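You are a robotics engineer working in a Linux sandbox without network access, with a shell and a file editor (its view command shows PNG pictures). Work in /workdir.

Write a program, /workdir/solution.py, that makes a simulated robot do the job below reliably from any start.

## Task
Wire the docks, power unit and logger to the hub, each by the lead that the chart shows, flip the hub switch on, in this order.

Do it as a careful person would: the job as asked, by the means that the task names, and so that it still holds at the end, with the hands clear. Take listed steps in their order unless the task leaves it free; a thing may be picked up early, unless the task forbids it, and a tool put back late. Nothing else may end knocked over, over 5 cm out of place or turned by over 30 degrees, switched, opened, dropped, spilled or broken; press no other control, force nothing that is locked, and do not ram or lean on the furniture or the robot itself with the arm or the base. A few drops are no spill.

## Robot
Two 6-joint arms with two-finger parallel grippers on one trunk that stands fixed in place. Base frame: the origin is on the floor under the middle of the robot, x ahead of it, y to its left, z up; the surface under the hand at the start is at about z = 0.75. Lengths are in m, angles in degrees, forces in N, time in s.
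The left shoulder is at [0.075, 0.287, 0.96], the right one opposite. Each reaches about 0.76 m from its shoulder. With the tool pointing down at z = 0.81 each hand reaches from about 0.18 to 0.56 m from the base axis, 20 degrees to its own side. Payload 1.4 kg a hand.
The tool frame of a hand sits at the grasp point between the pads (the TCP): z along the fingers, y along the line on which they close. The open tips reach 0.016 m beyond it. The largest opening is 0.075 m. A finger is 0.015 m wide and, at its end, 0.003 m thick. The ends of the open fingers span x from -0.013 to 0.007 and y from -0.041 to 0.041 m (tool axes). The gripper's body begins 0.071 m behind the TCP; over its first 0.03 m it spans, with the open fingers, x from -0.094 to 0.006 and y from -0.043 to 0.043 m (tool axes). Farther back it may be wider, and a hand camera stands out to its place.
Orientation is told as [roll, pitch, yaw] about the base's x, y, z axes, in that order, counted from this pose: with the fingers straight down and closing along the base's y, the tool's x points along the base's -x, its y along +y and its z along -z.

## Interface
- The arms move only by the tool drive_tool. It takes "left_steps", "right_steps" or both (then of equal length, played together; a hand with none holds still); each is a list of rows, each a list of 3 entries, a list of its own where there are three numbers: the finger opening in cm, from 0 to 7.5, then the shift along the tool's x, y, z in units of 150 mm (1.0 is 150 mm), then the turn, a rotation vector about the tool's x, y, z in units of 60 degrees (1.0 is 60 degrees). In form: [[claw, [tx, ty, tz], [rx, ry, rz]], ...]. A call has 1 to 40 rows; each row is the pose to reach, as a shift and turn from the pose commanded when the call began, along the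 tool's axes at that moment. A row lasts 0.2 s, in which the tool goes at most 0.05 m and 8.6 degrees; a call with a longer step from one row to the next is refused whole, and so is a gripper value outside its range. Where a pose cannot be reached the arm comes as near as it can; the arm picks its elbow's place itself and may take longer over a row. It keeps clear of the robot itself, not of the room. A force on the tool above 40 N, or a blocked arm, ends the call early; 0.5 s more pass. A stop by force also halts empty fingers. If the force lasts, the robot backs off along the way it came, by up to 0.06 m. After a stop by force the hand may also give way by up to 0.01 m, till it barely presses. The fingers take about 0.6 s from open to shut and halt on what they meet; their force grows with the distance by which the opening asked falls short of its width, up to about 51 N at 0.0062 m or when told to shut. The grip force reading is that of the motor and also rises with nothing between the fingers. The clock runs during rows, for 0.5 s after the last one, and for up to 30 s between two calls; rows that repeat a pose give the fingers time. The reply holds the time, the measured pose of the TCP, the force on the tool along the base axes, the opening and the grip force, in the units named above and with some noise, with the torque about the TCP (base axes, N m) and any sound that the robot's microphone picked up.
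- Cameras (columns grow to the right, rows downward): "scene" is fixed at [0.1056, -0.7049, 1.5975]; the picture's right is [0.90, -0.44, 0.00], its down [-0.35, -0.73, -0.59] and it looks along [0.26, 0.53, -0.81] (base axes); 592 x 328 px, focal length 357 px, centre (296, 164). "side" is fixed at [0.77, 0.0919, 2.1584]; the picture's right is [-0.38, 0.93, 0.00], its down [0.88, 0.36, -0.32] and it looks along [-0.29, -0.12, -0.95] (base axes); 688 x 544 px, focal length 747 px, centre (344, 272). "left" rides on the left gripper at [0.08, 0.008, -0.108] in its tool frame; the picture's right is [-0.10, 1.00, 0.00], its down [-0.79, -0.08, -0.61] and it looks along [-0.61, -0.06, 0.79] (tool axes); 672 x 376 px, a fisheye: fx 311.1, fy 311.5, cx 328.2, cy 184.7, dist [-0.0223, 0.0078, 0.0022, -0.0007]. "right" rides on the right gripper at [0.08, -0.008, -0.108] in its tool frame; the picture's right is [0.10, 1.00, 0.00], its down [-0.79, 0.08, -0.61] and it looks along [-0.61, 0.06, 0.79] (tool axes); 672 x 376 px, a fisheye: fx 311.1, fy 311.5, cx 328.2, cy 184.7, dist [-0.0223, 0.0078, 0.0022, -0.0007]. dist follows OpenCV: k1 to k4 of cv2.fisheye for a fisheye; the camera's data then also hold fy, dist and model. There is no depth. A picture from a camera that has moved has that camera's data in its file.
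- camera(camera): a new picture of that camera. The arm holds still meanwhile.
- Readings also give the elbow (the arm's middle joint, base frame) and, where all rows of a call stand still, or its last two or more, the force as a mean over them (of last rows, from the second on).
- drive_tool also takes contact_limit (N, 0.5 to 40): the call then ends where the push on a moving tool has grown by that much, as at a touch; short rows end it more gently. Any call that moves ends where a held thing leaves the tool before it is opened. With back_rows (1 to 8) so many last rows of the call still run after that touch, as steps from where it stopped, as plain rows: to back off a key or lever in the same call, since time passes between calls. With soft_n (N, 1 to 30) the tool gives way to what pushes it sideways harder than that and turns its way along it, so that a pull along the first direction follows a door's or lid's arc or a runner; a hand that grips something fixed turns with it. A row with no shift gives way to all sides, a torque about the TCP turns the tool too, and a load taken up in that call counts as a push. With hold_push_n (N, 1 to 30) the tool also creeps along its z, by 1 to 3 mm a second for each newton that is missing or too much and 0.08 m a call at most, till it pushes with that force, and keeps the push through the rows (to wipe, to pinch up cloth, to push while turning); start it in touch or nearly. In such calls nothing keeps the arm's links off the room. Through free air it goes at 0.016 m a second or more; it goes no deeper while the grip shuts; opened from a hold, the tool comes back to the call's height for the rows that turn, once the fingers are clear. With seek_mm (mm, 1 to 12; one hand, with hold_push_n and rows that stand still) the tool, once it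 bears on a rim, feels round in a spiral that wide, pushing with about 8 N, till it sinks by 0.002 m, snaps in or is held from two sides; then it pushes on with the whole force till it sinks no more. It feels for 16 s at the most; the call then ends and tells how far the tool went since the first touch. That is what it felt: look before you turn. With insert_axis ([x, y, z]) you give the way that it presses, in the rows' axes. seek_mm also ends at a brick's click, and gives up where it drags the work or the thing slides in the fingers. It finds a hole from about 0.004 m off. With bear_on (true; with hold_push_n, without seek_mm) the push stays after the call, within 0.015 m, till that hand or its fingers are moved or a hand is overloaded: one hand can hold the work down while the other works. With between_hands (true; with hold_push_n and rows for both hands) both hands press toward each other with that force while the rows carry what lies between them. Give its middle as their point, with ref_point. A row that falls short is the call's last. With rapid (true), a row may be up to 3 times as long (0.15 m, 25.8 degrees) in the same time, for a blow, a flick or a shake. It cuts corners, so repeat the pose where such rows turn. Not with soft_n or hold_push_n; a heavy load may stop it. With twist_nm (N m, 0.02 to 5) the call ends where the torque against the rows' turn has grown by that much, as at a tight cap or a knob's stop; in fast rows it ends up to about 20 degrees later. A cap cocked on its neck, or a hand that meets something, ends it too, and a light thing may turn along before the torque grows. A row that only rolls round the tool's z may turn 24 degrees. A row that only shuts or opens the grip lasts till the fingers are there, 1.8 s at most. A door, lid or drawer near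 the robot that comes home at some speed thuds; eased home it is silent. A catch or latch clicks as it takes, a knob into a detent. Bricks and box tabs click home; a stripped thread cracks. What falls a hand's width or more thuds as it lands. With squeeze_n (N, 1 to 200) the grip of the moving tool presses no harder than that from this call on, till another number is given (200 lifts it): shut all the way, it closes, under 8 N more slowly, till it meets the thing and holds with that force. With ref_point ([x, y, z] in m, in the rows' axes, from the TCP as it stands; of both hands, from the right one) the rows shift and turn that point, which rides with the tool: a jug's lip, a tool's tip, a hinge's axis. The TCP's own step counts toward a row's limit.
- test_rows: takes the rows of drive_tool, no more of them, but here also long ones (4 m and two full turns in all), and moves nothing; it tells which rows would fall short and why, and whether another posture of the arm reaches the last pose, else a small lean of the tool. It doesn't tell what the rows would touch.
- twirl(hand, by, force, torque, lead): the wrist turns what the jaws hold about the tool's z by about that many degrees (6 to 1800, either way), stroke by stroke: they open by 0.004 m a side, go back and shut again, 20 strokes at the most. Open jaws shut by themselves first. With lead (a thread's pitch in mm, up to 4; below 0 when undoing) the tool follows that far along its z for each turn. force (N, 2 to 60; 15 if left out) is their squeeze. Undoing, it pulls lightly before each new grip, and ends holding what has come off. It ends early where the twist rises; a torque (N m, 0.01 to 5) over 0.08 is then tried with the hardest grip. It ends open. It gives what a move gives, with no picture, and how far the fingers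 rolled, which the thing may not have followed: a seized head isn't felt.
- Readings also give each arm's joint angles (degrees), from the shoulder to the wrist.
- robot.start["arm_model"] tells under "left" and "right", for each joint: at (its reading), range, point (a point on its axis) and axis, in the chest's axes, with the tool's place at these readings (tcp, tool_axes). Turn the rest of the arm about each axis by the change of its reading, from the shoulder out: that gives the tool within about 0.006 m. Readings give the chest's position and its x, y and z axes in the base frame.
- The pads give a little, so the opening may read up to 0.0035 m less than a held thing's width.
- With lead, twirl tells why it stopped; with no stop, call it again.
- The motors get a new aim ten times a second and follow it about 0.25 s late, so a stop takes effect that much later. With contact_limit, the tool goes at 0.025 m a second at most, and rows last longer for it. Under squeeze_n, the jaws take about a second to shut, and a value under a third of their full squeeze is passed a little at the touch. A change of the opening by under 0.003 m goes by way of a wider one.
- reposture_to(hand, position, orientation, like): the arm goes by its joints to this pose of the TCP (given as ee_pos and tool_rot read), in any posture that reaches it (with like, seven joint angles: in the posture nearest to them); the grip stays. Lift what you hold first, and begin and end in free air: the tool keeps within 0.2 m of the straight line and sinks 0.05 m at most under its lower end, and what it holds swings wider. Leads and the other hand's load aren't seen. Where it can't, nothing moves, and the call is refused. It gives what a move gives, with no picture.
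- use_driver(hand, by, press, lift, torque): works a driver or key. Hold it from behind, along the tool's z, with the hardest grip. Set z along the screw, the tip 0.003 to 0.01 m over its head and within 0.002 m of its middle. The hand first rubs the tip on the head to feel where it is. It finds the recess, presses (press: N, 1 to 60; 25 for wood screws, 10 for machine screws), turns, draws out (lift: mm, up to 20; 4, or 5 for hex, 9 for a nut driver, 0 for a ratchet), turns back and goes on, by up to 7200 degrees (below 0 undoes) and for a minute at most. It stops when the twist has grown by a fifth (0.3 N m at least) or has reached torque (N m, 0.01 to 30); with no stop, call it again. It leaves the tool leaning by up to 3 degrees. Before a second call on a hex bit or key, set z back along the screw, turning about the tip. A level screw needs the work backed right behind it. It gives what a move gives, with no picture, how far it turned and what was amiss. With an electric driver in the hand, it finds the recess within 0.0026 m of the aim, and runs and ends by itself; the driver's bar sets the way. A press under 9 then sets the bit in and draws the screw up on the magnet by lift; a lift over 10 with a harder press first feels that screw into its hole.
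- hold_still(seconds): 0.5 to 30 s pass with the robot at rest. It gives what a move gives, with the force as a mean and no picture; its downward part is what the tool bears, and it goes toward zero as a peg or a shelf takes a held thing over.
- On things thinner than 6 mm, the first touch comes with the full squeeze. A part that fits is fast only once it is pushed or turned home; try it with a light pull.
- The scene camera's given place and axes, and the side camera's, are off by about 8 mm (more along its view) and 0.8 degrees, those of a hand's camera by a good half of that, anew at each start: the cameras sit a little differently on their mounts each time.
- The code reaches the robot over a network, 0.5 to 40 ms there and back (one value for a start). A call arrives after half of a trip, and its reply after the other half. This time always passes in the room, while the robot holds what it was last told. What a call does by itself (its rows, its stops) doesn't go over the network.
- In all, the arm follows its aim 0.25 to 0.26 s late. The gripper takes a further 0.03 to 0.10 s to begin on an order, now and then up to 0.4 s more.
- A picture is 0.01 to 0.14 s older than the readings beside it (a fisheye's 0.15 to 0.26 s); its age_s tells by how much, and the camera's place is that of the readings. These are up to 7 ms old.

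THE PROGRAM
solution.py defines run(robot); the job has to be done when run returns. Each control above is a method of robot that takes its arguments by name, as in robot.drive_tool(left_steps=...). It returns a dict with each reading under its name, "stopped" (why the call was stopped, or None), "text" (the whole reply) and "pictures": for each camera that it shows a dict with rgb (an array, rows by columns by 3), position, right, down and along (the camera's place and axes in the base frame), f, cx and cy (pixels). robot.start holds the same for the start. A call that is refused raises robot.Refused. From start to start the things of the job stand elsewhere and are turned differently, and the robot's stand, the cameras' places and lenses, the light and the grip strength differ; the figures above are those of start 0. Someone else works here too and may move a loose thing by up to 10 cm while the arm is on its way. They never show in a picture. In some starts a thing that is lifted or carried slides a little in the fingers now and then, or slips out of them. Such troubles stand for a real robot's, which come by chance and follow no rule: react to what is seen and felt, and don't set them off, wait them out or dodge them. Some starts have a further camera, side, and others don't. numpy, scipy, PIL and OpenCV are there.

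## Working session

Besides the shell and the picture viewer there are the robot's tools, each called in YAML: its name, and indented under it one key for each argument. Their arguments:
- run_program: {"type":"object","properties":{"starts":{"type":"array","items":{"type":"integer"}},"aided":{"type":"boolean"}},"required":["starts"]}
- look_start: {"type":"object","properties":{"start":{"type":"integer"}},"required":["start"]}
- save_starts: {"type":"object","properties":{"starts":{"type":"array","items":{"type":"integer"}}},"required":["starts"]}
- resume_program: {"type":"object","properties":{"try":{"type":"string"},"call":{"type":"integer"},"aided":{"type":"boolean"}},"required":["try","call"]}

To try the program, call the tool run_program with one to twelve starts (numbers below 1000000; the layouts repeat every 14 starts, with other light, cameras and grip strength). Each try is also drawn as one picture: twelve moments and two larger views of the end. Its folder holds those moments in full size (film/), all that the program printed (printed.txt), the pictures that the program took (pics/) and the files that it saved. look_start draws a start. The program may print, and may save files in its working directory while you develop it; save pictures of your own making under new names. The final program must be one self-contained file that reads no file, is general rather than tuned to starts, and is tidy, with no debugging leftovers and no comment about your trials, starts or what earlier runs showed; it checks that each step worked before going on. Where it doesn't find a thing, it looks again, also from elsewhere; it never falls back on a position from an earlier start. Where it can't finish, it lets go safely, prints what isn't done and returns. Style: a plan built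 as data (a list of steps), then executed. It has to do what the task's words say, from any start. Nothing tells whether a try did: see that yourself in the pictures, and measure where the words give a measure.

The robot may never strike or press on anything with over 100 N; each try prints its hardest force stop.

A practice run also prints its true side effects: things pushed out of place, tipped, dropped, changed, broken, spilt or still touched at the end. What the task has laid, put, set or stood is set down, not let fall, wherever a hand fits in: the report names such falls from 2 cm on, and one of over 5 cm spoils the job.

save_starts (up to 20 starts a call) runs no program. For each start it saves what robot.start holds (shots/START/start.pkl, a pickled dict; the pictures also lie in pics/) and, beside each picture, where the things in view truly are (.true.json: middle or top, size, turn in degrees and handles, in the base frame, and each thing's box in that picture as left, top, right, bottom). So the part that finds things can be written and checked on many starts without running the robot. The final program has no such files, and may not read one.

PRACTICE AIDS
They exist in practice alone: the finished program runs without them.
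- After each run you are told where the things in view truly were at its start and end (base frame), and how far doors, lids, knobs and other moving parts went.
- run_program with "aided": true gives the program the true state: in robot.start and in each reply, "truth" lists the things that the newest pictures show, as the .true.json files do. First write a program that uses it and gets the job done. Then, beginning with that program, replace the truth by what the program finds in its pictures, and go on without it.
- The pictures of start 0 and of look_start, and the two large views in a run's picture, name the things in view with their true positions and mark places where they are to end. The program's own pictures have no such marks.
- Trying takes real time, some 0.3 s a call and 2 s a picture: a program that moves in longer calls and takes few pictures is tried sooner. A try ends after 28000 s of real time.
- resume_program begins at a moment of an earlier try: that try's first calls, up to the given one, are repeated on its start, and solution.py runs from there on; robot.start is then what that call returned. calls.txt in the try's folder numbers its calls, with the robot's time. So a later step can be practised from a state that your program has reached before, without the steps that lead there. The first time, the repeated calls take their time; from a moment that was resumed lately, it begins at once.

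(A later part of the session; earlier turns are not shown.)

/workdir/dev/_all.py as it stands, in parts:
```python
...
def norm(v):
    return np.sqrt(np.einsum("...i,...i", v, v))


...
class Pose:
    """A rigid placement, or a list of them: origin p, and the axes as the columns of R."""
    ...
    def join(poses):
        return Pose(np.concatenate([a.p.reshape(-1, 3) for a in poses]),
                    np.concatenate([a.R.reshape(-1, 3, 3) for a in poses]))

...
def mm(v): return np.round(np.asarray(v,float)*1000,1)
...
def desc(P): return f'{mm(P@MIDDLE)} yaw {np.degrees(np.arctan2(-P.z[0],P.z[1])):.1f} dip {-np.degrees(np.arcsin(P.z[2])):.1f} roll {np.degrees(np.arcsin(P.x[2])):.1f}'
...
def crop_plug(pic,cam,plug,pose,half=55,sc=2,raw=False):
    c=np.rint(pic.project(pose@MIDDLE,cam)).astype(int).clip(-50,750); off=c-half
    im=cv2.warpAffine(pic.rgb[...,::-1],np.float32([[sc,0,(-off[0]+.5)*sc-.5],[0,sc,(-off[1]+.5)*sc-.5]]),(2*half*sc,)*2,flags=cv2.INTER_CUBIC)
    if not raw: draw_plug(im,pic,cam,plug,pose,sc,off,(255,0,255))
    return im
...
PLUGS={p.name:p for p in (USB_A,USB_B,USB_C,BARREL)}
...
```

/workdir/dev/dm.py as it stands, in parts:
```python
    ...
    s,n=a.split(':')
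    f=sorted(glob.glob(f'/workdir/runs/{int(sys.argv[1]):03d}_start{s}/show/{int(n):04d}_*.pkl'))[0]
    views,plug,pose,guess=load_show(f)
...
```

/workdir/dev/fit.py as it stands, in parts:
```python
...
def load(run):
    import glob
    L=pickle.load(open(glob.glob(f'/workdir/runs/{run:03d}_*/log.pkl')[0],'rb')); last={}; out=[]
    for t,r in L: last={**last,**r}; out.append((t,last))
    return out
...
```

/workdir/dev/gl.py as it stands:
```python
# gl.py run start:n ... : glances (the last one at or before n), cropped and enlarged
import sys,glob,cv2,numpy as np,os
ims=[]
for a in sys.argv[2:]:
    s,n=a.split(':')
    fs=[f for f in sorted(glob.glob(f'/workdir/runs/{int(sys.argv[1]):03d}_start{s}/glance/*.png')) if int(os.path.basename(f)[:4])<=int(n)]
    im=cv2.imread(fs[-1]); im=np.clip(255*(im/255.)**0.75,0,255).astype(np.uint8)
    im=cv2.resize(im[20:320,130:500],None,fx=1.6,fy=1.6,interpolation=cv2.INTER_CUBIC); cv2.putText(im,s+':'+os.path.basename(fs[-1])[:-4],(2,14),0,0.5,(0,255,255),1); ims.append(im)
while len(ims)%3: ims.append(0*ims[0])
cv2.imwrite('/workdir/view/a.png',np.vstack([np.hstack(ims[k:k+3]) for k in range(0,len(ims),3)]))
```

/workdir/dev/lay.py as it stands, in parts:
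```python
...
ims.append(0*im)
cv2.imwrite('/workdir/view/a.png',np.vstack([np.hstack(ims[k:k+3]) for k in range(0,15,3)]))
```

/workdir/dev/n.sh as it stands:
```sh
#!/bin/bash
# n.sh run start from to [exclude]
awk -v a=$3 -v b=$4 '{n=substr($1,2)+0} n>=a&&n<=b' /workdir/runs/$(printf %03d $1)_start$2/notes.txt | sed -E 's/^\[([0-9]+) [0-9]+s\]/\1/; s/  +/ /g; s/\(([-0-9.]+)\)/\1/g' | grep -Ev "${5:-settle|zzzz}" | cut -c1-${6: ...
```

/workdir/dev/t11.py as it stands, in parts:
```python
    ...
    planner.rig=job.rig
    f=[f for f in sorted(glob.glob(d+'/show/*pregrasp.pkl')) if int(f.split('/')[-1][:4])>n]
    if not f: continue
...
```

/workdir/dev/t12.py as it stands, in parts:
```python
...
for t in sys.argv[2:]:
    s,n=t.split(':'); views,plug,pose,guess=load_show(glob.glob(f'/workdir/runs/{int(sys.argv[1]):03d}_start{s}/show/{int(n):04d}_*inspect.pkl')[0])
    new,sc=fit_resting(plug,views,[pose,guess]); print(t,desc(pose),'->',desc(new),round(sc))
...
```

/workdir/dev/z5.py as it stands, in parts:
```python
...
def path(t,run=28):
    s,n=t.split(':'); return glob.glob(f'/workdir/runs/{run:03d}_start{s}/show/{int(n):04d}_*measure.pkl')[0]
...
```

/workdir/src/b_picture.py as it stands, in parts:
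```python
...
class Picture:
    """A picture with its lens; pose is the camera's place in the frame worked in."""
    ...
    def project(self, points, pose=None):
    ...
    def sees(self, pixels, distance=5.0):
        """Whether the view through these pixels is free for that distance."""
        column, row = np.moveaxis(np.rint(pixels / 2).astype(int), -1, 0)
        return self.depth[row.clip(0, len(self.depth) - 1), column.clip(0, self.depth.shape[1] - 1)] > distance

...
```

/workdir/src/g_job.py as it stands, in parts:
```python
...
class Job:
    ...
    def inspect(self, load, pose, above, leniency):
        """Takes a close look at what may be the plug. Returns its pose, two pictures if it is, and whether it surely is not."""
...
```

```bash
cd /workdir/dev; sed -n 40,72p ../src/b_picture.py; cat > fr2.py <<'EOF'
from lib import *
ims=[]
for a in sys.argv[2:]:
    s,n=a.split(':'); f=sorted(glob.glob(f'/workdir/runs/{int(sys.argv[1]):03d}_start{s}/show/{int(n):04d}_*.pkl'))[0]
    views,name,pose,guess=pickle.load(open(f,'rb')); pose=Pose(*pose)
    data,cam,depth,behind,args=views[-1]; pic=Picture(data); pic.pose=Pose(*cam); pic.depth=depth.astype(np.float32)
    im=pic.rgb[...,::-1].copy(); d=norm(pose.p-pic.pose.p)
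    m=cv2.resize((pic.depth<d-0.02).astype(np.uint8),im.shape[1::-1],interpolation=cv2.INTER_NEAREST)
    cs,_=cv2.findContours(m,cv2.RETR_LIST,cv2.CHAIN_APPROX_NONE); cv2.drawContours(im,cs,-1,(0,255,255),1)
    px=pic.project(pose@(1.3*PLUGS[name].corners)); ok=pic.sees(px,d-0.02); print(a,ok.mean().round(2),mm(pic.pose.p),mm(d))
    for p,o in zip(px,ok): cv2.circle(im,tuple(np.rint(p).astype(int).tolist()),1,(0,255,0) if o else (255,0,255),-1)
    cv2.putText(im,a,(2,14),0,0.5,(0,255,255),1); ims.append(im)
while len(ims)%2: ims.append(0*ims[0])
cv2.imwrite('/workdir/view/a.png',np.vstack([np.hstack(ims[k:k+2]) for k in range(0,len(ims),2)]))
EOF
python3 fr2.py 37 36:585 36:590 36:595 36:608
```

```text
    def project(self, points, pose=None):
        pose = self.pose if pose is None else pose
        d = (np.asarray(points) - pose.p) @ pose.R
        if self.dist is None:
            return self.centre + self.focal * d[..., :2] / np.maximum(d[..., 2:], 1e-3)
        radius = np.maximum(norm(d[..., :2]), 1e-9)
        angle = np.arctan2(radius, d[..., 2])
        scale = angle * self.bend(np.minimum(angle, 1.4)) / radius
        return self.centre + self.focal * d[..., :2] * scale[..., None]

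    def ray(self, pixels):
        m = (np.asarray(pixels, float) - self.centre) / self.focal
        if self.dist is None:
            return unit(np.concatenate([m, np.ones_like(m[..., :1])], -1)) @ self.pose.R.T
        bent = angle = np.maximum(norm(m), 1e-9)[..., None]
        for _ in range(4):
            angle = bent / self.bend(angle)
        return np.concatenate([m / bent * np.sin(angle), np.cos(angle)], -1) @ self.pose.R.T

    def sample(self, pixels, image=None):
        image = self.log if image is None else image
        flat = pixels.reshape(-1, 2).astype(np.float32)
        grid = np.pad(flat, ((0, 256 - len(flat) % 256), (0, 0))).reshape(-1, 256, 2)
        out = cv2.remap(image, grid, None, cv2.INTER_LINEAR, borderMode=cv2.BORDER_REPLICATE)
        return out.reshape((-1,) + image.shape[2:])[:len(flat)].reshape(pixels.shape[:-1] + image.shape[2:])

    def sees(self, pixels, distance=5.0):
        """Whether the view through these pixels is free for that distance."""
        column, row = np.moveaxis(np.rint(pixels / 2).astype(int), -1, 0)
        return self.depth[row.clip(0, len(self.depth) - 1), column.clip(0, self.depth.shape[1] - 1)] > distance

    def cover(self, solid, place, colours, margin=0.0):
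36:585 0.75 [-265.3  161.   174.6] 205.0
36:590 0.4 [-268.9  158.1  171.4] 206.1
36:595 0.62 [-268.3  152.8  176.5] 210.6
36:608 0.48 [-260.5  129.7  165.3] 203.2
```

View /workdir/view/a.png

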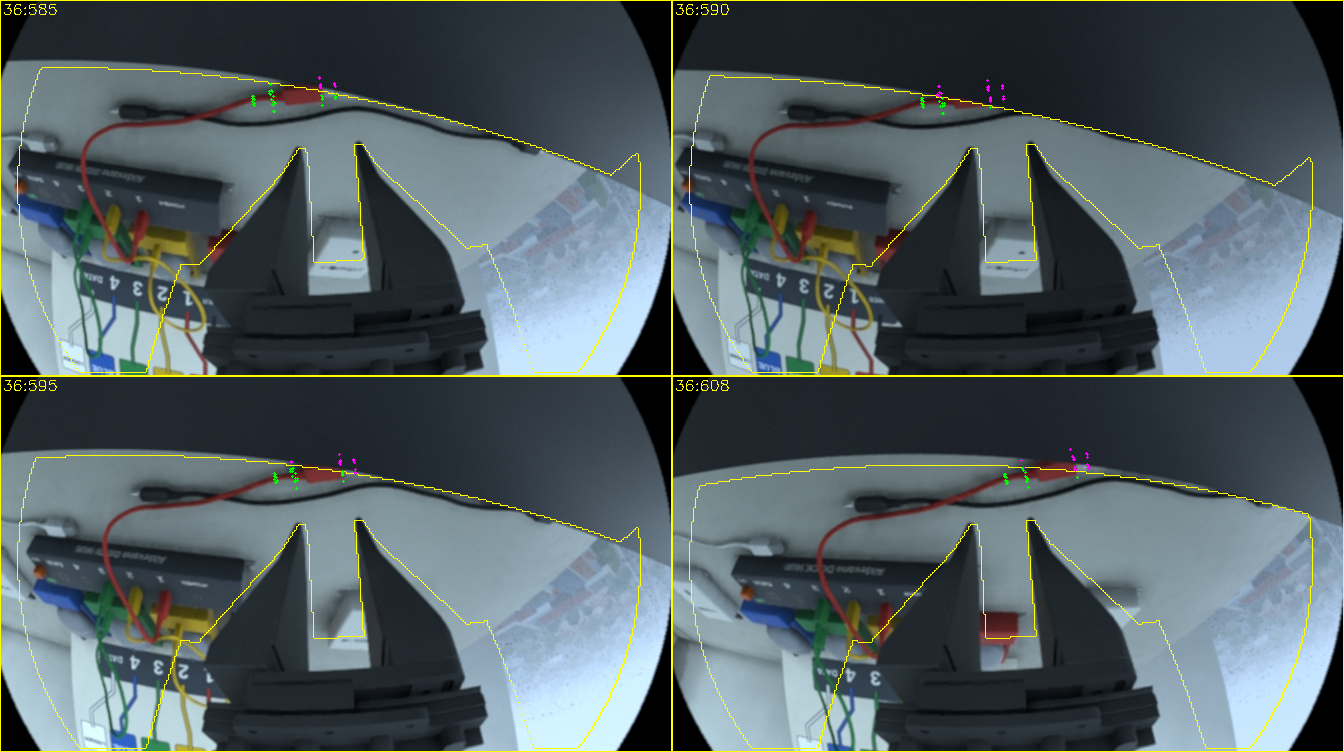

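```bash
cd /workdir/dev; ./n.sh 37 36 805 955 'travel|way out|settle' 170 | head -48; echo; ./n.sh 37 36 1515 1537 'travel|way out|settle' 200; echo; ./n.sh 37 40 275 345 'travel|way out|settle' 200
```

```text
805 ===== 4 wire blue
805 ----- blue USB-A 4 False
810 search blue [-160. 0. 0.] (60, 0.87) [(45, [-213.0, 15.0, 5.0]), (35, [-164.0, -305.0, 5.0]), (-4, [-208.0, -65.0, 4.0]), (-8, [-206.0, -32.0, 4.0])]
813 inspect USB-A [-212.9 20.1 7.6] yaw 11.0 dip -5.5 roll 21.4 [115, 115] [[0.94, 0.53]] (25, 0.78)
816 inspect USB-A [-212.5 18.8 5. ] yaw 11.9 dip 1.2 roll 1.2 [112, 110] [[0.9, 0.46]] (53, 0.77)
819 inspect USB-A [-212.3 18.2 13.8] yaw 12.3 dip -11.9 roll 33.1 [112, 112] [[0.92, 0.53]] (45, 0.76)
822 inspect USB-C [-163.1 -306.8 4.7] yaw -175.8 dip -1.4 roll 0.4 [137, 163] [[0.63, 0.6], [0.92, 0.57]] (55, 0.79)
825 search blue [-160. 0. 0.] (67, 0.94) [(47, [-211.0, 17.0, 5.0]), (24, [-162.0, -279.0, 32.0]), (-1, [-209.0, -61.0, 4.0]), (-1, [-209.0, -44.0, 4.0])]
828 inspect USB-A [-213.4 19.9 4.7] yaw 12.3 dip 0.6 roll 0.8 [110, 106] [[0.93, 0.53]] (39, 0.81)
831 inspect USB-A [-214.4 19.7 4.7] yaw 12.8 dip -0.7 roll 0.8 [112, 108] [[0.93, 0.5]] (26, 0.59)
834 inspect USB-A [-213.8 19.4 4.4] yaw 13.3 dip 0.6 roll 0.3 [90, 87] [[0.89, 0.54]] (16, 1.0)
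837 inspect USB-C [-162.6 -306.7 4.5] yaw -175.2 dip 0.5 roll -0.5 [93, 155] [[0.61, 0.62], [0.85, 0.59]] (36, 0.92)
840 search blue [30. 0. 0.] (58, 0.81) [(31, [-184.0, 19.0, 49.0]), (25, [-158.0, -292.0, 14.0]), (9, [-204.0, -13.0, 9.0])]
843 inspect USB-A [-212. 19.6 14.8] yaw 11.5 dip 10.6 roll 45.0 [93, 91] [[0.87, 0.55]] (44, 0.83)
846 search blue [-160. 200. 0.] (38, 0.79) [(40, [-206.0, 32.0, 30.0]), (38, [-201.0, 38.0, 47.0]), (13, [-161.0, -279.0, 13.0]), (0, [-208.0, -15.0, 4.0])]
849 inspect USB-A [-212.9 18.4 11. ] yaw 13.2 dip -1.8 roll 36.3 [128, 128] [[0.76, 0.54], [0.92, 0.52]] (62, 0.79)
852 search blue [-160. -200. 0.] (102, 0.93) [(40, [-162.0, -278.0, 73.0]), (37, [-208.0, -3.0, 37.0]), (34, [-162.0, -294.0, 34.0]), (-14, [-174.0, -187.0, 4.0])]
855 inspect USB-A [-165.3 -300.4 12.9] yaw 18.0 dip -25.5 roll -61.9 [115, 107] [[0.69, 0.45], [0.84, 0.43]] (42, 0.84)
862 inspect USB-A [-210.9 18.9 11.6] yaw 8.5 dip -7.8 roll -33.3 [98, 96] [[0.92, 0.6]] (0, 0.0)
865 search blue [ 30. 250. 0.] (37, 0.69) [(0, [-97.0, -124.0, 105.0])]
872 search blue [ 30. -250. 0.] (95, 0.92) []
877 search blue [-160. 360. 0.] (89, 0.78) [(22, [-208.0, 45.0, 30.0])]
882 inspect USB-A [-214.4 18.3 5.2] yaw 12.7 dip -1.6 roll 0.9 [91, 88] [[0.92, 0.57]] (15, 0.79)
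889 search blue [-160. -360. 0.] (98, 0.91) [(27, [-164.0, -316.0, 71.0]), (19, [-211.0, 2.0, 19.0]), (-11, [-176.0, -237.0, 4.0]), (-11, [-179.0, -202.0, 4.0])]
889 TROUBLE the blue lead's USB-A plug was not found
893 search blue [-160. 0. 0.] (62, 0.9) [(53, [-213.0, 21.0, 5.0]), (43, [-214.0, 11.0, 4.0]), (36, [-163.0, -311.0, 4.0]), (0, [-210.0, -62.0, 4.0])]
896 inspect USB-A [-213.4 20.3 4.8] yaw 11.7 dip 0.9 roll 1.5 [117, 112] [[0.91, 0.49]] (27, 0.73)
899 inspect USB-A [-213.5 19.9 4.8] yaw 12.9 dip -0.9 roll 0.7 [123, 118] [[0.94, 0.51]] (23, 0.88)
902 inspect USB-A [-213.5 19.3 4.7] yaw 10.5 dip -0.8 roll 0.8 [116, 114] [[0.91, 0.49]] (43, 0.7)
905 inspect USB-C [-206. 18.1 25.6] yaw 1.7 dip -25.4 roll 52.6 [115, 117] [[0.85, 0.49]] (35, 0.73)
908 inspect USB-C [-211.5 19.6 8.1] yaw 10.7 dip 2.3 roll 39.2 [113, 117] [[0.92, 0.48], [0.45, 0.66]] (40, 0.78)
913 inspect USB-A [-211.2 19.3 8.6] yaw 13.1 dip 4.8 roll 45.8 [248, 240] [[0.87, 0.49], [0.8, 0.6]] (8, 0.32)
913 no plan 0 0 {(0, 'left'): (inf), (0, 'right'): 50.2, (1, 'left'): (inf), (1, 'right'): (inf), (2, 'left'): (inf), (2, 'right'): 53.2}
913 TROUBLE the blue plug lies where no hand can take it
914 STUCK the blue plug did not get into the socket 4
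914 ----- blue USB-A 4 True
919 search blue [-160. 0. 0.] (19, 0.73) [(55, [-215.0, 18.0, 4.0]), (27, [-165.0, -304.0, 5.0])]
926 inspect USB-A [-213.9 19.7 4.7] yaw 13.2 dip 1.0 roll -0.1 [123, 117] [[0.93, 0.5]] (28, 0.67)
933 inspect USB-C [-209.3 21.2 12.2] yaw 6.2 dip -5.2 roll 12.1 [243, 244] [[0.93, 0.49], [0.91, 0.57]] (12, 0.41)
933 plan right 2 35.5 start 21.4 seat 2.9 twist 0 152 13 2 ('right', (72, 1, -27.0), (123, 0, 3.0), 0.0, 2.7, 0.8) ('left', (123, 0, 3.0), (35, 0, -25.0), 0.2, 2.2, 1.2)
940 pregrasp [-211.6 19.7 11.6] yaw 8.0 dip -5.5 roll 11.7 [0.9 0.56] grip slant 82.0 [-11.4 1.9 -21.3] 33.2 roll -1.0
950 at grasp [-0.5 0.4 2.8]mm [ 0.2 0.3 -0.4]deg
951 gap 0.0
951 TROUBLE the fingers are 0.0 mm apart, which does not fit the plug

1515 ----- black barrel power unit False
1522 search black [-138.5 270.9 0. ] (22, 0.85) [(21, [-48.0, -66.0, 6.0]), (9, [-96.0, 219.0, 6.0]), (3, [-60.0, 263.0, 6.0])]
1525 inspect barrel [-47. -66.9 5.4] yaw -177.2 dip -0.3 roll -0.1 [26] [[0.41, 0.35]] (56, 0.84)
1530 search black [-160. 200. 0.] (30, 0.86) [(50, [-1.0, 231.0, 6.0]), (42, [50.0, 232.0, 5.0]), (28, [120.0, 197.0, 5.0]), (1, [18.0, 275.0, 30.0])]
1535 inspect barrel [ 2.3 230.8 6.3] yaw 73.3 dip 2.2 roll -0.0 [140] [[0.95, 0.58], [0.93, 0.61]] (24, 0.67)
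1535 no plan 0 0 {(0, 'left'): (inf), (0, 'right'): (inf), (1, 'left'): (inf), (1, 'right'): (inf), (2, 'left'): (inf), (2, 'right'): (inf)}
1535 TROUBLE the black plug lies where no hand can take it
1536 STUCK the black plug did not get into the socket power unit
1536 ----- black barrel power unit True
1536 unplug POWER right 3.3

275 ===== 2 wire green
275 ----- green USB-A 3 False
282 search green [-160. 0. 0.] (91, 0.95) [(62, [-212.0, 18.0, 6.0]), (-1, [-205.0, 52.0, 4.0])]
289 inspect USB-A [-212.2 16.4 5.1] yaw 174.9 dip 1.3 roll 1.0 [201, 187] [[0.75, 0.55], [0.79, 0.56]] (0, 0.0)
289 no plan 0 0 {(0, 'left'): (inf), (0, 'right'): (inf), (1, 'left'): (inf), (1, 'right'): (inf), (2, 'left'): (inf), (2, 'right'): (inf)}
289 TROUBLE the green plug lies where no hand can take it
297 search green [-213.3 4. 0. ] (44, 0.92) [(60, [-212.0, 18.0, 4.0]), (20, [-192.0, 339.0, 4.0]), (0, [-209.0, 155.0, 9.0]), (-11, [-198.0, 100.0, 4.0])]
304 inspect USB-A [-212.7 16.9 5.3] yaw 177.9 dip -1.9 roll -0.4 [191, 178] [[0.69, 0.53], [0.78, 0.57]] (0, 0.0)
304 no plan 0 0 {(0, 'left'): (inf), (0, 'right'): (inf), (1, 'left'): (inf), (1, 'right'): (inf), (2, 'left'): (inf), (2, 'right'): (inf)}
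304 TROUBLE the green plug lies where no hand can take it
305 STUCK the green plug did not get into the socket 3
305 ----- green USB-A 3 True
312 search green [-160. 0. 0.] (58, 0.91) [(53, [-213.0, 16.0, 4.0]), (22, [-192.0, 339.0, 5.0]), (3, [-197.0, 116.0, 4.0]), (3, [-202.0, 145.0, 4.0])]
317 inspect USB-A [-212.5 15.8 5. ] yaw 175.9 dip 0.3 roll -2.7 [199, 177] [[0.74, 0.57], [0.77, 0.54]] (20, 0.69)
320 inspect USB-C [-191. 346.3 4.5] yaw -3.2 dip 1.1 roll 0.6 [125, 152] [[0.1, 0.66], [0.82, 0.62]] (23, 0.82)
320 plan left 1 13.2 start 4.0 seat 2.5 twist 0 42 3 1 ('left', (-115, 3, -1.0), (35, 2, -25.0), 0.6, 2.8, 1.2)
325 pregrasp [-191. 348.6 4.5] yaw -3.5 dip -1.0 roll 0.1 [0.72 0.57] grip slant 113.0 [-3. 0. -1.4] 33.7 roll 3.0
331 at grasp [-0.5 -0.7 -0.1]mm [-0.1 0.1 -0.1]deg
332 gap 11.9
334 lay out [-204.7 95.3 0. ] [-140. 58.3 0. ] -2.0 [0.93 0.27 0.23]
340 plan left 1 10.0 start 1.2 seat 2.7 twist -1 107 1 1 ('left', (0, 0, -13.0), (35, 0, -25.0), 0.6, 2.3, 1.2)
```

```bash
cd /workdir/dev; ./n.sh 37 37 223 380 'travel|way out|settle' 150 | head -50; python3 gl.py 37 36:914 36:1536 40:290 37:285 36:1082 36:1313
```

```text
223 ===== 2 wire green
223 ----- green USB-A 3 False
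230 search green [-160. 0. 0.] (81, 0.9) [(50, [-245.0, 99.0, 4.0]), (23, [-154.0, 406.0, 4.0])]
233 inspect USB-C [-244.9 96.4 9.9] yaw 167.2 dip -10.0 roll 48.7 [127, 130] [[0.71, 0.46], [0.6, 0.53]] (31, 0.82)
236 inspect USB-C [-152.3 411.9 6.2] yaw -18.4 dip 3.1 roll -20.9 [124, 138] [[-0.04, 0.68], [0.82, 0.56]] (78, 0.9)
239 search green [-160. 0. 0.] (80, 0.94) [(43, [-236.0, 74.0, 70.0]), (36, [-240.0, 81.0, 50.0]), (15, [-157.0, 388.0, 12.0])]
242 inspect USB-A [-245.9 97.3 8.4] yaw 164.1 dip 0.0 roll 19.2 [172, 157] [[0.57, 0.5], [0.71, 0.54]] (50, 0.91)
245 inspect USB-C [-228. 64. 108.6] yaw -5.9 dip 50.5 roll -38.2 [49, 50] [[0.68, 0.48], [0.0, 0.0]] (42, 0.91)
248 inspect USB-A [-242.9 91.5 25.9] yaw 149.3 dip 43.5 roll -16.9 [47, 45] [[0.53, 0.51], [0.0, 0.0]] (113, 0.96)
253 search green [30. 0. 0.] (28, 0.97) []
256 search green [-160. 200. 0.] (27, 0.87) [(48, [-238.0, 106.0, 31.0]), (41, [-223.0, 115.0, 72.0]), (-6, [-197.0, 293.0, 4.0]), (-8, [-206.0, 253.0
259 inspect USB-A [-210.2 129.3 111.1] yaw -37.1 dip -35.4 roll 48.7 [60, 55] [[0.37, 0.45], [0.0, 0.0]] (36, 0.82)
262 inspect USB-C [-239.3 102.9 28.8] yaw 169.8 dip -32.8 roll 10.2 [51, 54] [[0.64, 0.55], [0.0, 0.0]] (122, 0.9)
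265 search green [-160. -200. 0.] (25, 0.93) [(19, [-234.0, 54.0, 50.0])]
268 search green [ 30. 250. 0.] (21, 1.0) [(41, [-222.0, 108.0, 33.0]), (40, [-212.0, 112.0, 46.0]), (11, [-187.0, 305.0, 5.0])]
271 inspect USB-C [-244.1 97.6 10.2] yaw 163.7 dip -12.2 roll -9.3 [128, 159] [[0.69, 0.59], [0.77, 0.52]] (29, 0.88)
274 search green [ 30. -250. 0.] (17, 1.0) []
279 search green [-160. 360. 0.] (92, 0.81) [(35, [-159.0, 408.0, 29.0]), (17, [-238.0, 130.0, 29.0]), (-10, [-166.0, 381.0, 5.0]), (-16, [-182.0, 316
284 search green [-160. -360. 0.] (88, 0.89) []
284 TROUBLE the green lead's USB-A plug was not found
288 search green [-160. 0. 0.] (69, 0.88) []
291 search green [-160. 0. 0.] (69, 0.93) []
294 search green [30. 0. 0.] (25, 0.96) []
299 search green [-160. 200. 0.] (26, 0.84) [(62, [-247.0, 97.0, 5.0]), (26, [-152.0, 406.0, 5.0]), (2, [-208.0, 231.0, 4.0]), (-17, [-212.0, 189.0, 4
302 inspect USB-C [-242.8 98.2 14.1] yaw 172.3 dip -28.9 roll 55.6 [57, 73] [[0.79, 0.44], [0.1, 0.47]] (54, 0.9)
307 inspect USB-C [-152. 412.5 4.7] yaw -16.5 dip -0.9 roll -0.7 [135, 161] [[0.29, 0.63], [0.83, 0.58]] (44, 0.83)
312 search green [-160. -200. 0.] (52, 0.91) [(20, [-241.0, 69.0, 30.0])]
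315 inspect USB-A [-244.9 95.8 11.4] yaw 164.1 dip -0.3 roll 39.5 [154, 138] [[0.03, 0.56], [0.71, 0.58]] (30, 0.97)
320 search green [ 30. 250. 0.] (48, 0.96) [(30, [-137.0, 390.0, 34.0])]
325 inspect USB-C [-152.3 412.5 4.7] yaw -15.9 dip -0.7 roll 0.5 [100, 145] [[0.3, 0.7], [0.62, 0.55]] (94, 0.91)
330 search green [ 30. -250. 0.] (14, 0.88) [(10, [-151.0, -15.0, 106.0])]
335 search green [-160. 360. 0.] (109, 0.91) [(37, [-158.0, 405.0, 33.0]), (21, [-244.0, 112.0, 23.0]), (-15, [-201.0, 285.0, 4.0]), (-17, [-165.0, 36
340 search green [-160. -360. 0.] (92, 0.91) []
340 TROUBLE the green lead's USB-A plug was not found
341 STUCK the green plug did not get into the socket 3
341 ----- green USB-A 3 True
344 search green [-160. 0. 0.] (69, 0.88) [(41, [-245.0, 102.0, 4.0]), (26, [-154.0, 407.0, 4.0]), (7, [-210.0, 190.0, 4.0]), (4, [-220.0, 160.0, 4.0]
347 inspect USB-A [-246. 95.9 4.2] yaw 163.6 dip -0.5 roll 0.4 [158, 132] [[0.84, 0.59]] (10, 0.91)
352 inspect USB-A [-246.7 96.5 4.6] yaw 163.6 dip -0.3 roll 0.1 [301, 259] [[0.84, 0.59], [0.73, 0.62]] (0, 0.0)
359 inspect USB-C [-151.7 413.2 4. ] yaw -16.5 dip -0.3 roll -0.7 [119, 145] [[0.1, 0.68], [0.78, 0.56]] (50, 0.83)
359 plan left 1 9.2 start 0.8 seat 2.4 twist 0 47 3 1 ('left', (-90, 3, -1.0), (35, 2, -23.0), 0.7, 2.3, 1.1)
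362 pregrasp [-150.1 414. 4.3] yaw -16.0 dip -0.8 roll -1.5 [0.72 0.54] grip slant 90.0 [-0. 0. -1.] 27.8 roll -1.0
372 at grasp [ 0.4 0.8 -0.8]mm [ 0.3 -0.2 0. ]deg
373 gap 11.6
375 lay out [-229.8 149.4 0. ] [-140. 58.3 0. ] -2.7 [ 0.9 -0.07 0.43]
```

View /workdir/view/a.png

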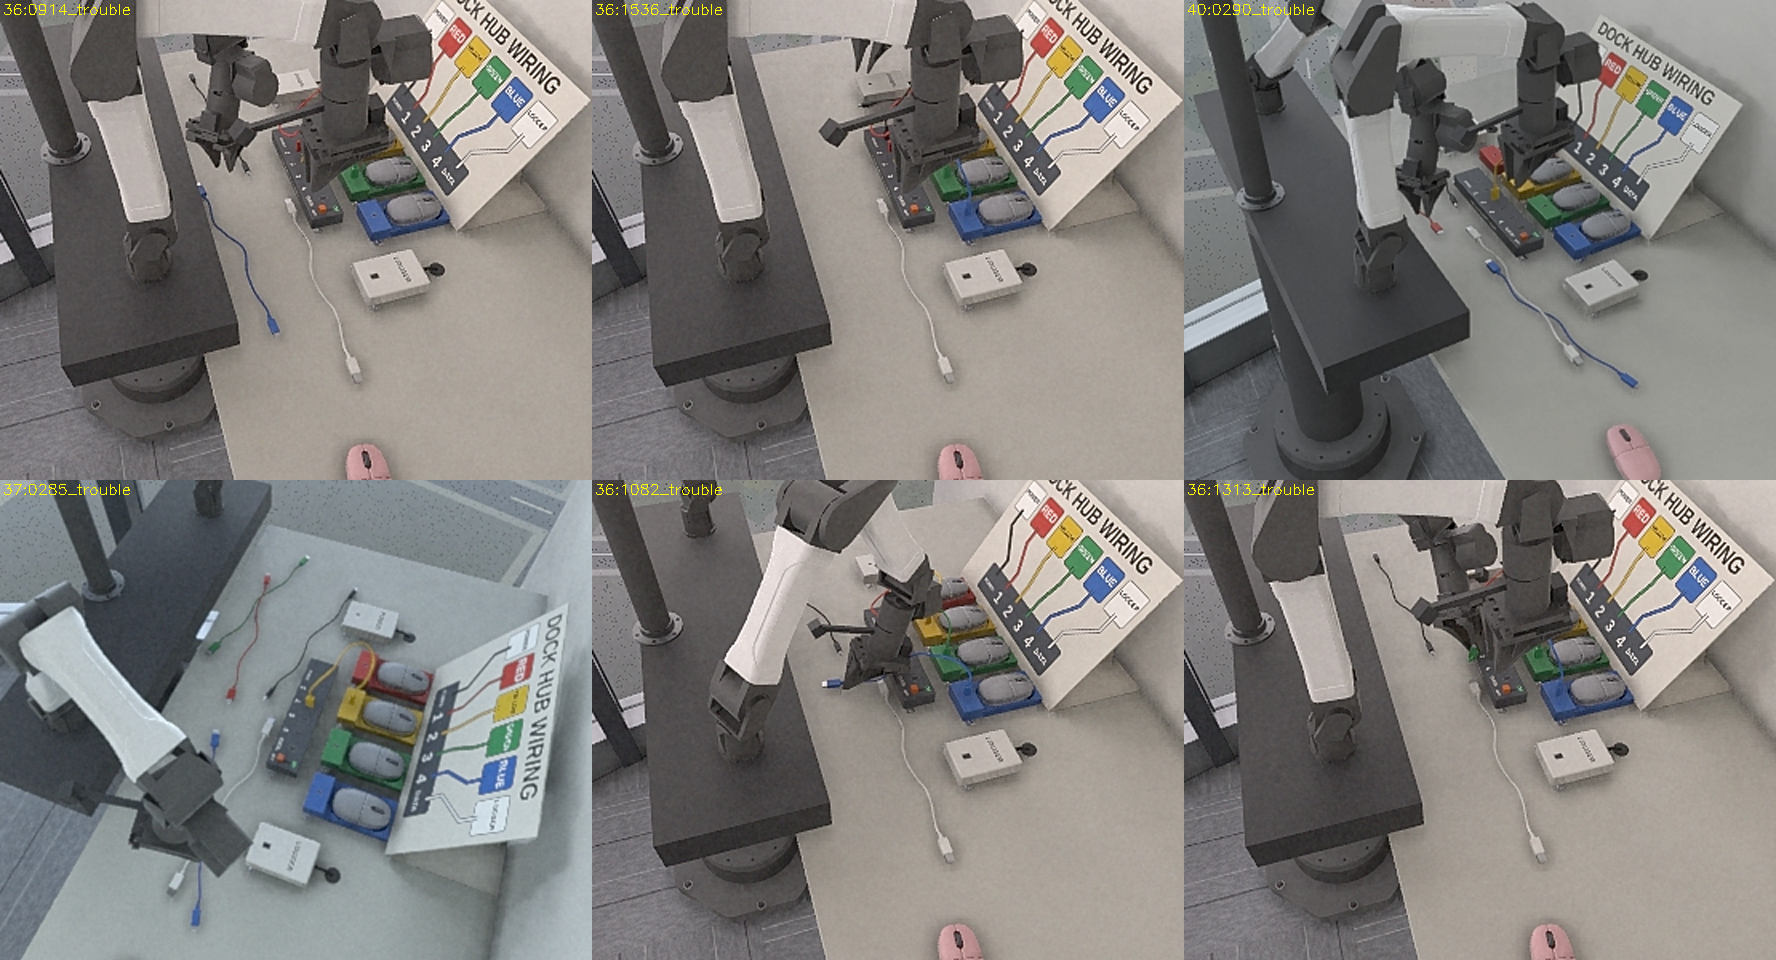

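```bash
cd /workdir/dev; cat > gp.py <<'EOF'
import sys,glob,re
for d in sorted(sum([glob.glob(f'/workdir/runs/{int(r):03d}_start*') for r in sys.argv[1:]],[])):
    L=[l.rstrip() for l in open(d+'/notes.txt')]
    for i,l in enumerate(L):
        if 'does not fit' in l:
            back=[x for x in L[max(0,i-14):i] if re.search(r'\] (pregrasp|at grasp|handover|measure|meet)',x)][-2:]
            print(d[-11:],re.sub(r' \d+s\]',']',l)[:52],'|',' | '.join(re.sub(r'\s+',' ',x.split('] ',1)[1])[:135] for x in back))
EOF
python3 gp.py 37 33; cat pp.py
```

```text
033_start23 [414] TROUBLE the fingers are 11.8 mm apart, which d | pregrasp [-126.2 194.6 9.5] yaw 39.4 dip 13.6 roll 76.4 [0.38 0.56] grip slant 90.0 [0. 0. 3.] 23.2 roll 1.0 | at grasp [-1. 1. -1.9]mm [0.1 0.1 0. ]deg
033_start23 [1780] TROUBLE the fingers are 0.0 mm apart, which d | measure right 11.8 [-0.9 0. -0.2] [-1.2 -1.7 0.5] slant 88.0 [115, 103] [[-0.1, 0.62], [0.45, 0.73]] [(76, 0.61), (46, 0.62)] | handover [ inf inf inf inf inf inf inf inf inf inf inf inf inf inf inf inf 12.6 10.4] 17
033_start26 [1504] TROUBLE the fingers are 0.0 mm apart, which d | measure right 11.8 [ 2.5 -0.3 -2.6] [0.4 3.2 3.5] slant 70.0 [197, 185] [[0.65, 0.56], [0.61, 0.34]] [(98, 0.78), (20, 0.54)] | handover [ inf inf inf inf inf inf inf inf inf inf inf inf inf inf inf inf inf 12.3] 17
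033_start26 [1790] TROUBLE the fingers are 5.0 mm apart, which d | pregrasp [-76.7 63.8 11.8] yaw 121.4 dip 25.3 roll 0.6 [0.79 0.59] grip slant 62.0 [ -2. 0.1 -20.8] 32.0 roll -13.0 | at grasp [-0. -0.6 -0.3]mm [-0.2 -0.2 -0.1]deg
033_start26 [2165] TROUBLE the fingers are 0.0 mm apart, which d | measure right 10.6 [ 1.1 -0.1 0.8] [-0.7 2.4 0.7] slant 56.0 [39, 32] [[-0.22, 0.63], [-0.12, 0.32]] [(88, 0.82), (19, 0.53)] | handover [ inf inf inf inf inf inf inf inf inf inf inf inf inf 20.5 16.5 14.8 13.6 13.1] 17
037_start29 [904] TROUBLE the fingers are 13.2 mm apart, which d | pregrasp [-85.9 268.8 13.7] yaw 80.3 dip 31.8 roll 5.3 [0.74 0.64] grip slant 58.0 [ -0. -0. -17.] 27.7 roll -19.0 | at grasp [-2.6 0.3 -0.3]mm [0. 0.2 0.1]deg
037_start35 [719] TROUBLE the fingers are 1.1 mm apart, which do | measure right 6.8 [2. 0.3 3. ] [ 0.4 -0.3 1.3] slant 123.0 [91, 80] [[-0.64, 0.64], [0.51, 0.6]] [(42, 0.78), (24, 0.65)] | handover [ inf inf inf inf inf inf inf inf inf inf inf inf inf 17.4 14.8 14. 13.2 12.8] 17
037_start35 [942] TROUBLE the fingers are 14.1 mm apart, which d | pregrasp [-97.2 98.3 10.2] yaw 102.8 dip 13.6 roll 0.3 [0.66 0.61] grip slant 108.0 [-0. -0. 1.] 25.8 roll 1.0 | at grasp [-1.9 0. -0.8]mm [-0. -0.1 -0. ]deg
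037_start36 [951] TROUBLE the fingers are 0.0 mm apart, which do | pregrasp [-211.6 19.7 11.6] yaw 8.0 dip -5.5 roll 11.7 [0.9 0.56] grip slant 82.0 [-11.4 1.9 -21.3] 33.2 roll -1.0 | at grasp [-0.5 0.4 2.8]mm [ 0.2 0.3 -0.4]deg
037_start36 [1081] TROUBLE the fingers are 0.0 mm apart, which d | pregrasp [-109.4 -40.2 9.6] yaw 99.0 dip 18.4 roll -2.9 [0.91 0.51] grip slant 58.0 [ -1.5 0. -18.8] 36.2 roll -1.0 | at grasp [12.2 7.5 10.7]mm [ 2.1 -2.9 -0. ]deg
037_start36 [1312] TROUBLE the fingers are 16.8 mm apart, which  | pregrasp [-34.8 -7.1 31.9] yaw -28.1 dip -1.9 roll -12.4 [0.24 0.45] grip slant 123.0 [-0. -0. -3.] 31.8 roll 23.0 | at grasp [0.8 0. 2.2]mm [-0.3 0. -0.3]deg
037_start37 [462] TROUBLE the fingers are 1.8 mm apart, which do | pregrasp [-140.6 58.3 14.6] yaw 91.9 dip 23.5 roll 65.3 [0.69 0.51] grip slant 59.0 [ -0.3 2.1 -18.6] 32.3 roll -6.0 | at grasp [ 0.7 -0.8 -0.2]mm [-0.2 -0.3 -0. ]deg
037_start39 [338] TROUBLE the fingers are 1.2 mm apart, which do | pregrasp [-96.4 167.5 15.3] yaw 45.7 dip 39.2 roll -33.0 [0.61 0.54] grip slant 93.0 [ 1.2 -1.1 2.9] 28.2 roll 24.0 | at grasp [-0.4 0. 0. ]mm [ 0.2 -0.1 -0.1]deg
037_start39 [386] TROUBLE the fingers are 0.0 mm apart, which do | measure left 11.8 [-2.9 -0. -1.9] [0.6 4.5 0.4] slant 113.0 [123, 112] [[0.15, 0.51], [0.65, 0.72]] [(41, 0.95), (0, 0.0)] | handover [ inf 10.3 8.9 9.1 9.1 inf inf inf inf inf inf inf inf inf inf inf inf inf] 2
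037_start40 [168] TROUBLE the fingers are 0.0 mm apart, which do | pregrasp [ -88.6 -168.9 13.8] yaw 133.8 dip 35.7 roll -30.3 [0.81 0.61] grip slant 70.0 [0. 0. 3.] 28.1 roll -27.0 | at grasp [0.1 0.5 0.1]mm [ 0.1 0. -0. ]deg
037_start40 [1084] TROUBLE the fingers are 0.0 mm apart, which d | pregrasp [-77.1 -57.7 7.8] yaw 3.8 dip -0.8 roll 23.5 [0.31 0.45] grip slant 123.0 [ 0. 0. -1.] 25.2 roll 23.0 | at grasp [-0.3 -0.5 0.2]mm [-0.3 0. -0.3]deg
# pp.py run start:lo-hi ... : hand pictures in these ranges
import sys,glob,cv2,numpy as np,pickle
ims=[]
for a in sys.argv[2:]:
    s,rg=a.split(':'); lo,hi=(map(int,rg.split('-')) if '-' in rg else (int(rg),)*2)
    with open(f'/workdir/runs/{int(sys.argv[1]):03d}_start{s}/log.pkl','rb') as f:
        while True:
            try: n,name,arg,r=pickle.load(f)
            except EOFError: break
            if n>hi: break
            if name=='camera' and lo<=n and arg['camera']!='scene':
                im=r['pictures'][arg['camera']]['rgb'][...,::-1]; im=np.clip(255*(im/255.)**0.7,0,255).astype(np.uint8); im=np.ascontiguousarray(im[:,40:632]); cv2.putText(im,f"{s}:{n} {arg['camera']}",(2,14),0,0.5,(0,255,255),1); ims.append(im)
while len(ims)%3: ims.append(0*ims[0])
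cv2.imwrite('/workdir/view/a.png',np.vstack([np.hstack(ims[k:k+3]) for k in range(0,len(ims),3)]))
```

```bash
cd /workdir/dev; cat > pg.py <<'EOF'
# pg.py run start:n ... : last pregrasp before n, and the first inspect after n
from lib import *
rows=[]
for a in sys.argv[2:]:
    s,n=a.split(':'); d=f'/workdir/runs/{int(sys.argv[1]):03d}_start{s}/show/'; num=lambda f:int(os.path.basename(f)[:4])
    f=[f for f in sorted(glob.glob(d+'*pregrasp.pkl')) if num(f)<=int(n)][-1]; g=[f for f in sorted(glob.glob(d+'*inspect.pkl')) if num(f)>int(n)][0]
    ims=[]
    for ff in (f,g):
        views,name,pose,guess=pickle.load(open(ff,'rb')); pose=Pose(*pose); print(a,num(ff),name,desc(pose))
        for data,cam,depth,behind,args in (views if ff is f else views[-1:]):
            pic=Picture(data); pic.pose=Pose(*cam); pic.rgb=np.clip(255*(pic.rgb/255.)**0.7,0,255).astype(np.uint8)
            ims.append(crop_plug(pic,pic.pose,PLUGS[name],pose,half=55,sc=2))
    im=np.hstack(ims); cv2.putText(im,a,(2,14),0,0.5,(0,255,255),1); rows.append(im)
while len(rows)%2: rows.append(0*rows[0])
cv2.imwrite('/workdir/view/a.png',np.vstack([np.hstack(rows[k:k+2]) for k in range(0,len(rows),2)]))
EOF
python3 pg.py 37 37:462 39:338 40:168 29:904 35:942 40:1084
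```

```text
37:462 455 USB-A [-140.6   58.3   14.6] yaw 91.9 dip 23.5 roll 65.3
37:462 474 USB-A [-163.6   54.9    9. ] yaw 84.9 dip -1.3 roll 88.6
39:338 328 USB-C [-96.4 167.5  15.3] yaw 45.7 dip 39.2 roll -33.0
39:338 350 USB-C [-130.8  198.6    5.1] yaw 49.7 dip 3.5 roll -0.5
40:168 158 USB-C [ -88.6 -168.9   13.8] yaw 133.8 dip 35.7 roll -30.3
40:168 180 USB-C [-117.9 -170.3    8.4] yaw 111.6 dip 6.0 roll -42.8
29:904 893 barrel [-85.9 268.8  13.7] yaw 80.3 dip 31.8 roll 5.3
29:904 916 barrel [-84.2 267.   12.7] yaw 80.2 dip 26.0 roll 6.8
35:942 931 barrel [-97.2  98.3  10.2] yaw 102.8 dip 13.6 roll 0.3
35:942 952 barrel [-97.   98.3  12.7] yaw 102.6 dip 8.4 roll -3.1
40:1084 1070 USB-B [-77.1 -57.7   7.8] yaw 3.8 dip -0.8 roll 23.5
40:1084 1096 USB-B [-65.8 -59.5   6.6] yaw 6.4 dip -0.2 roll -4.9
```

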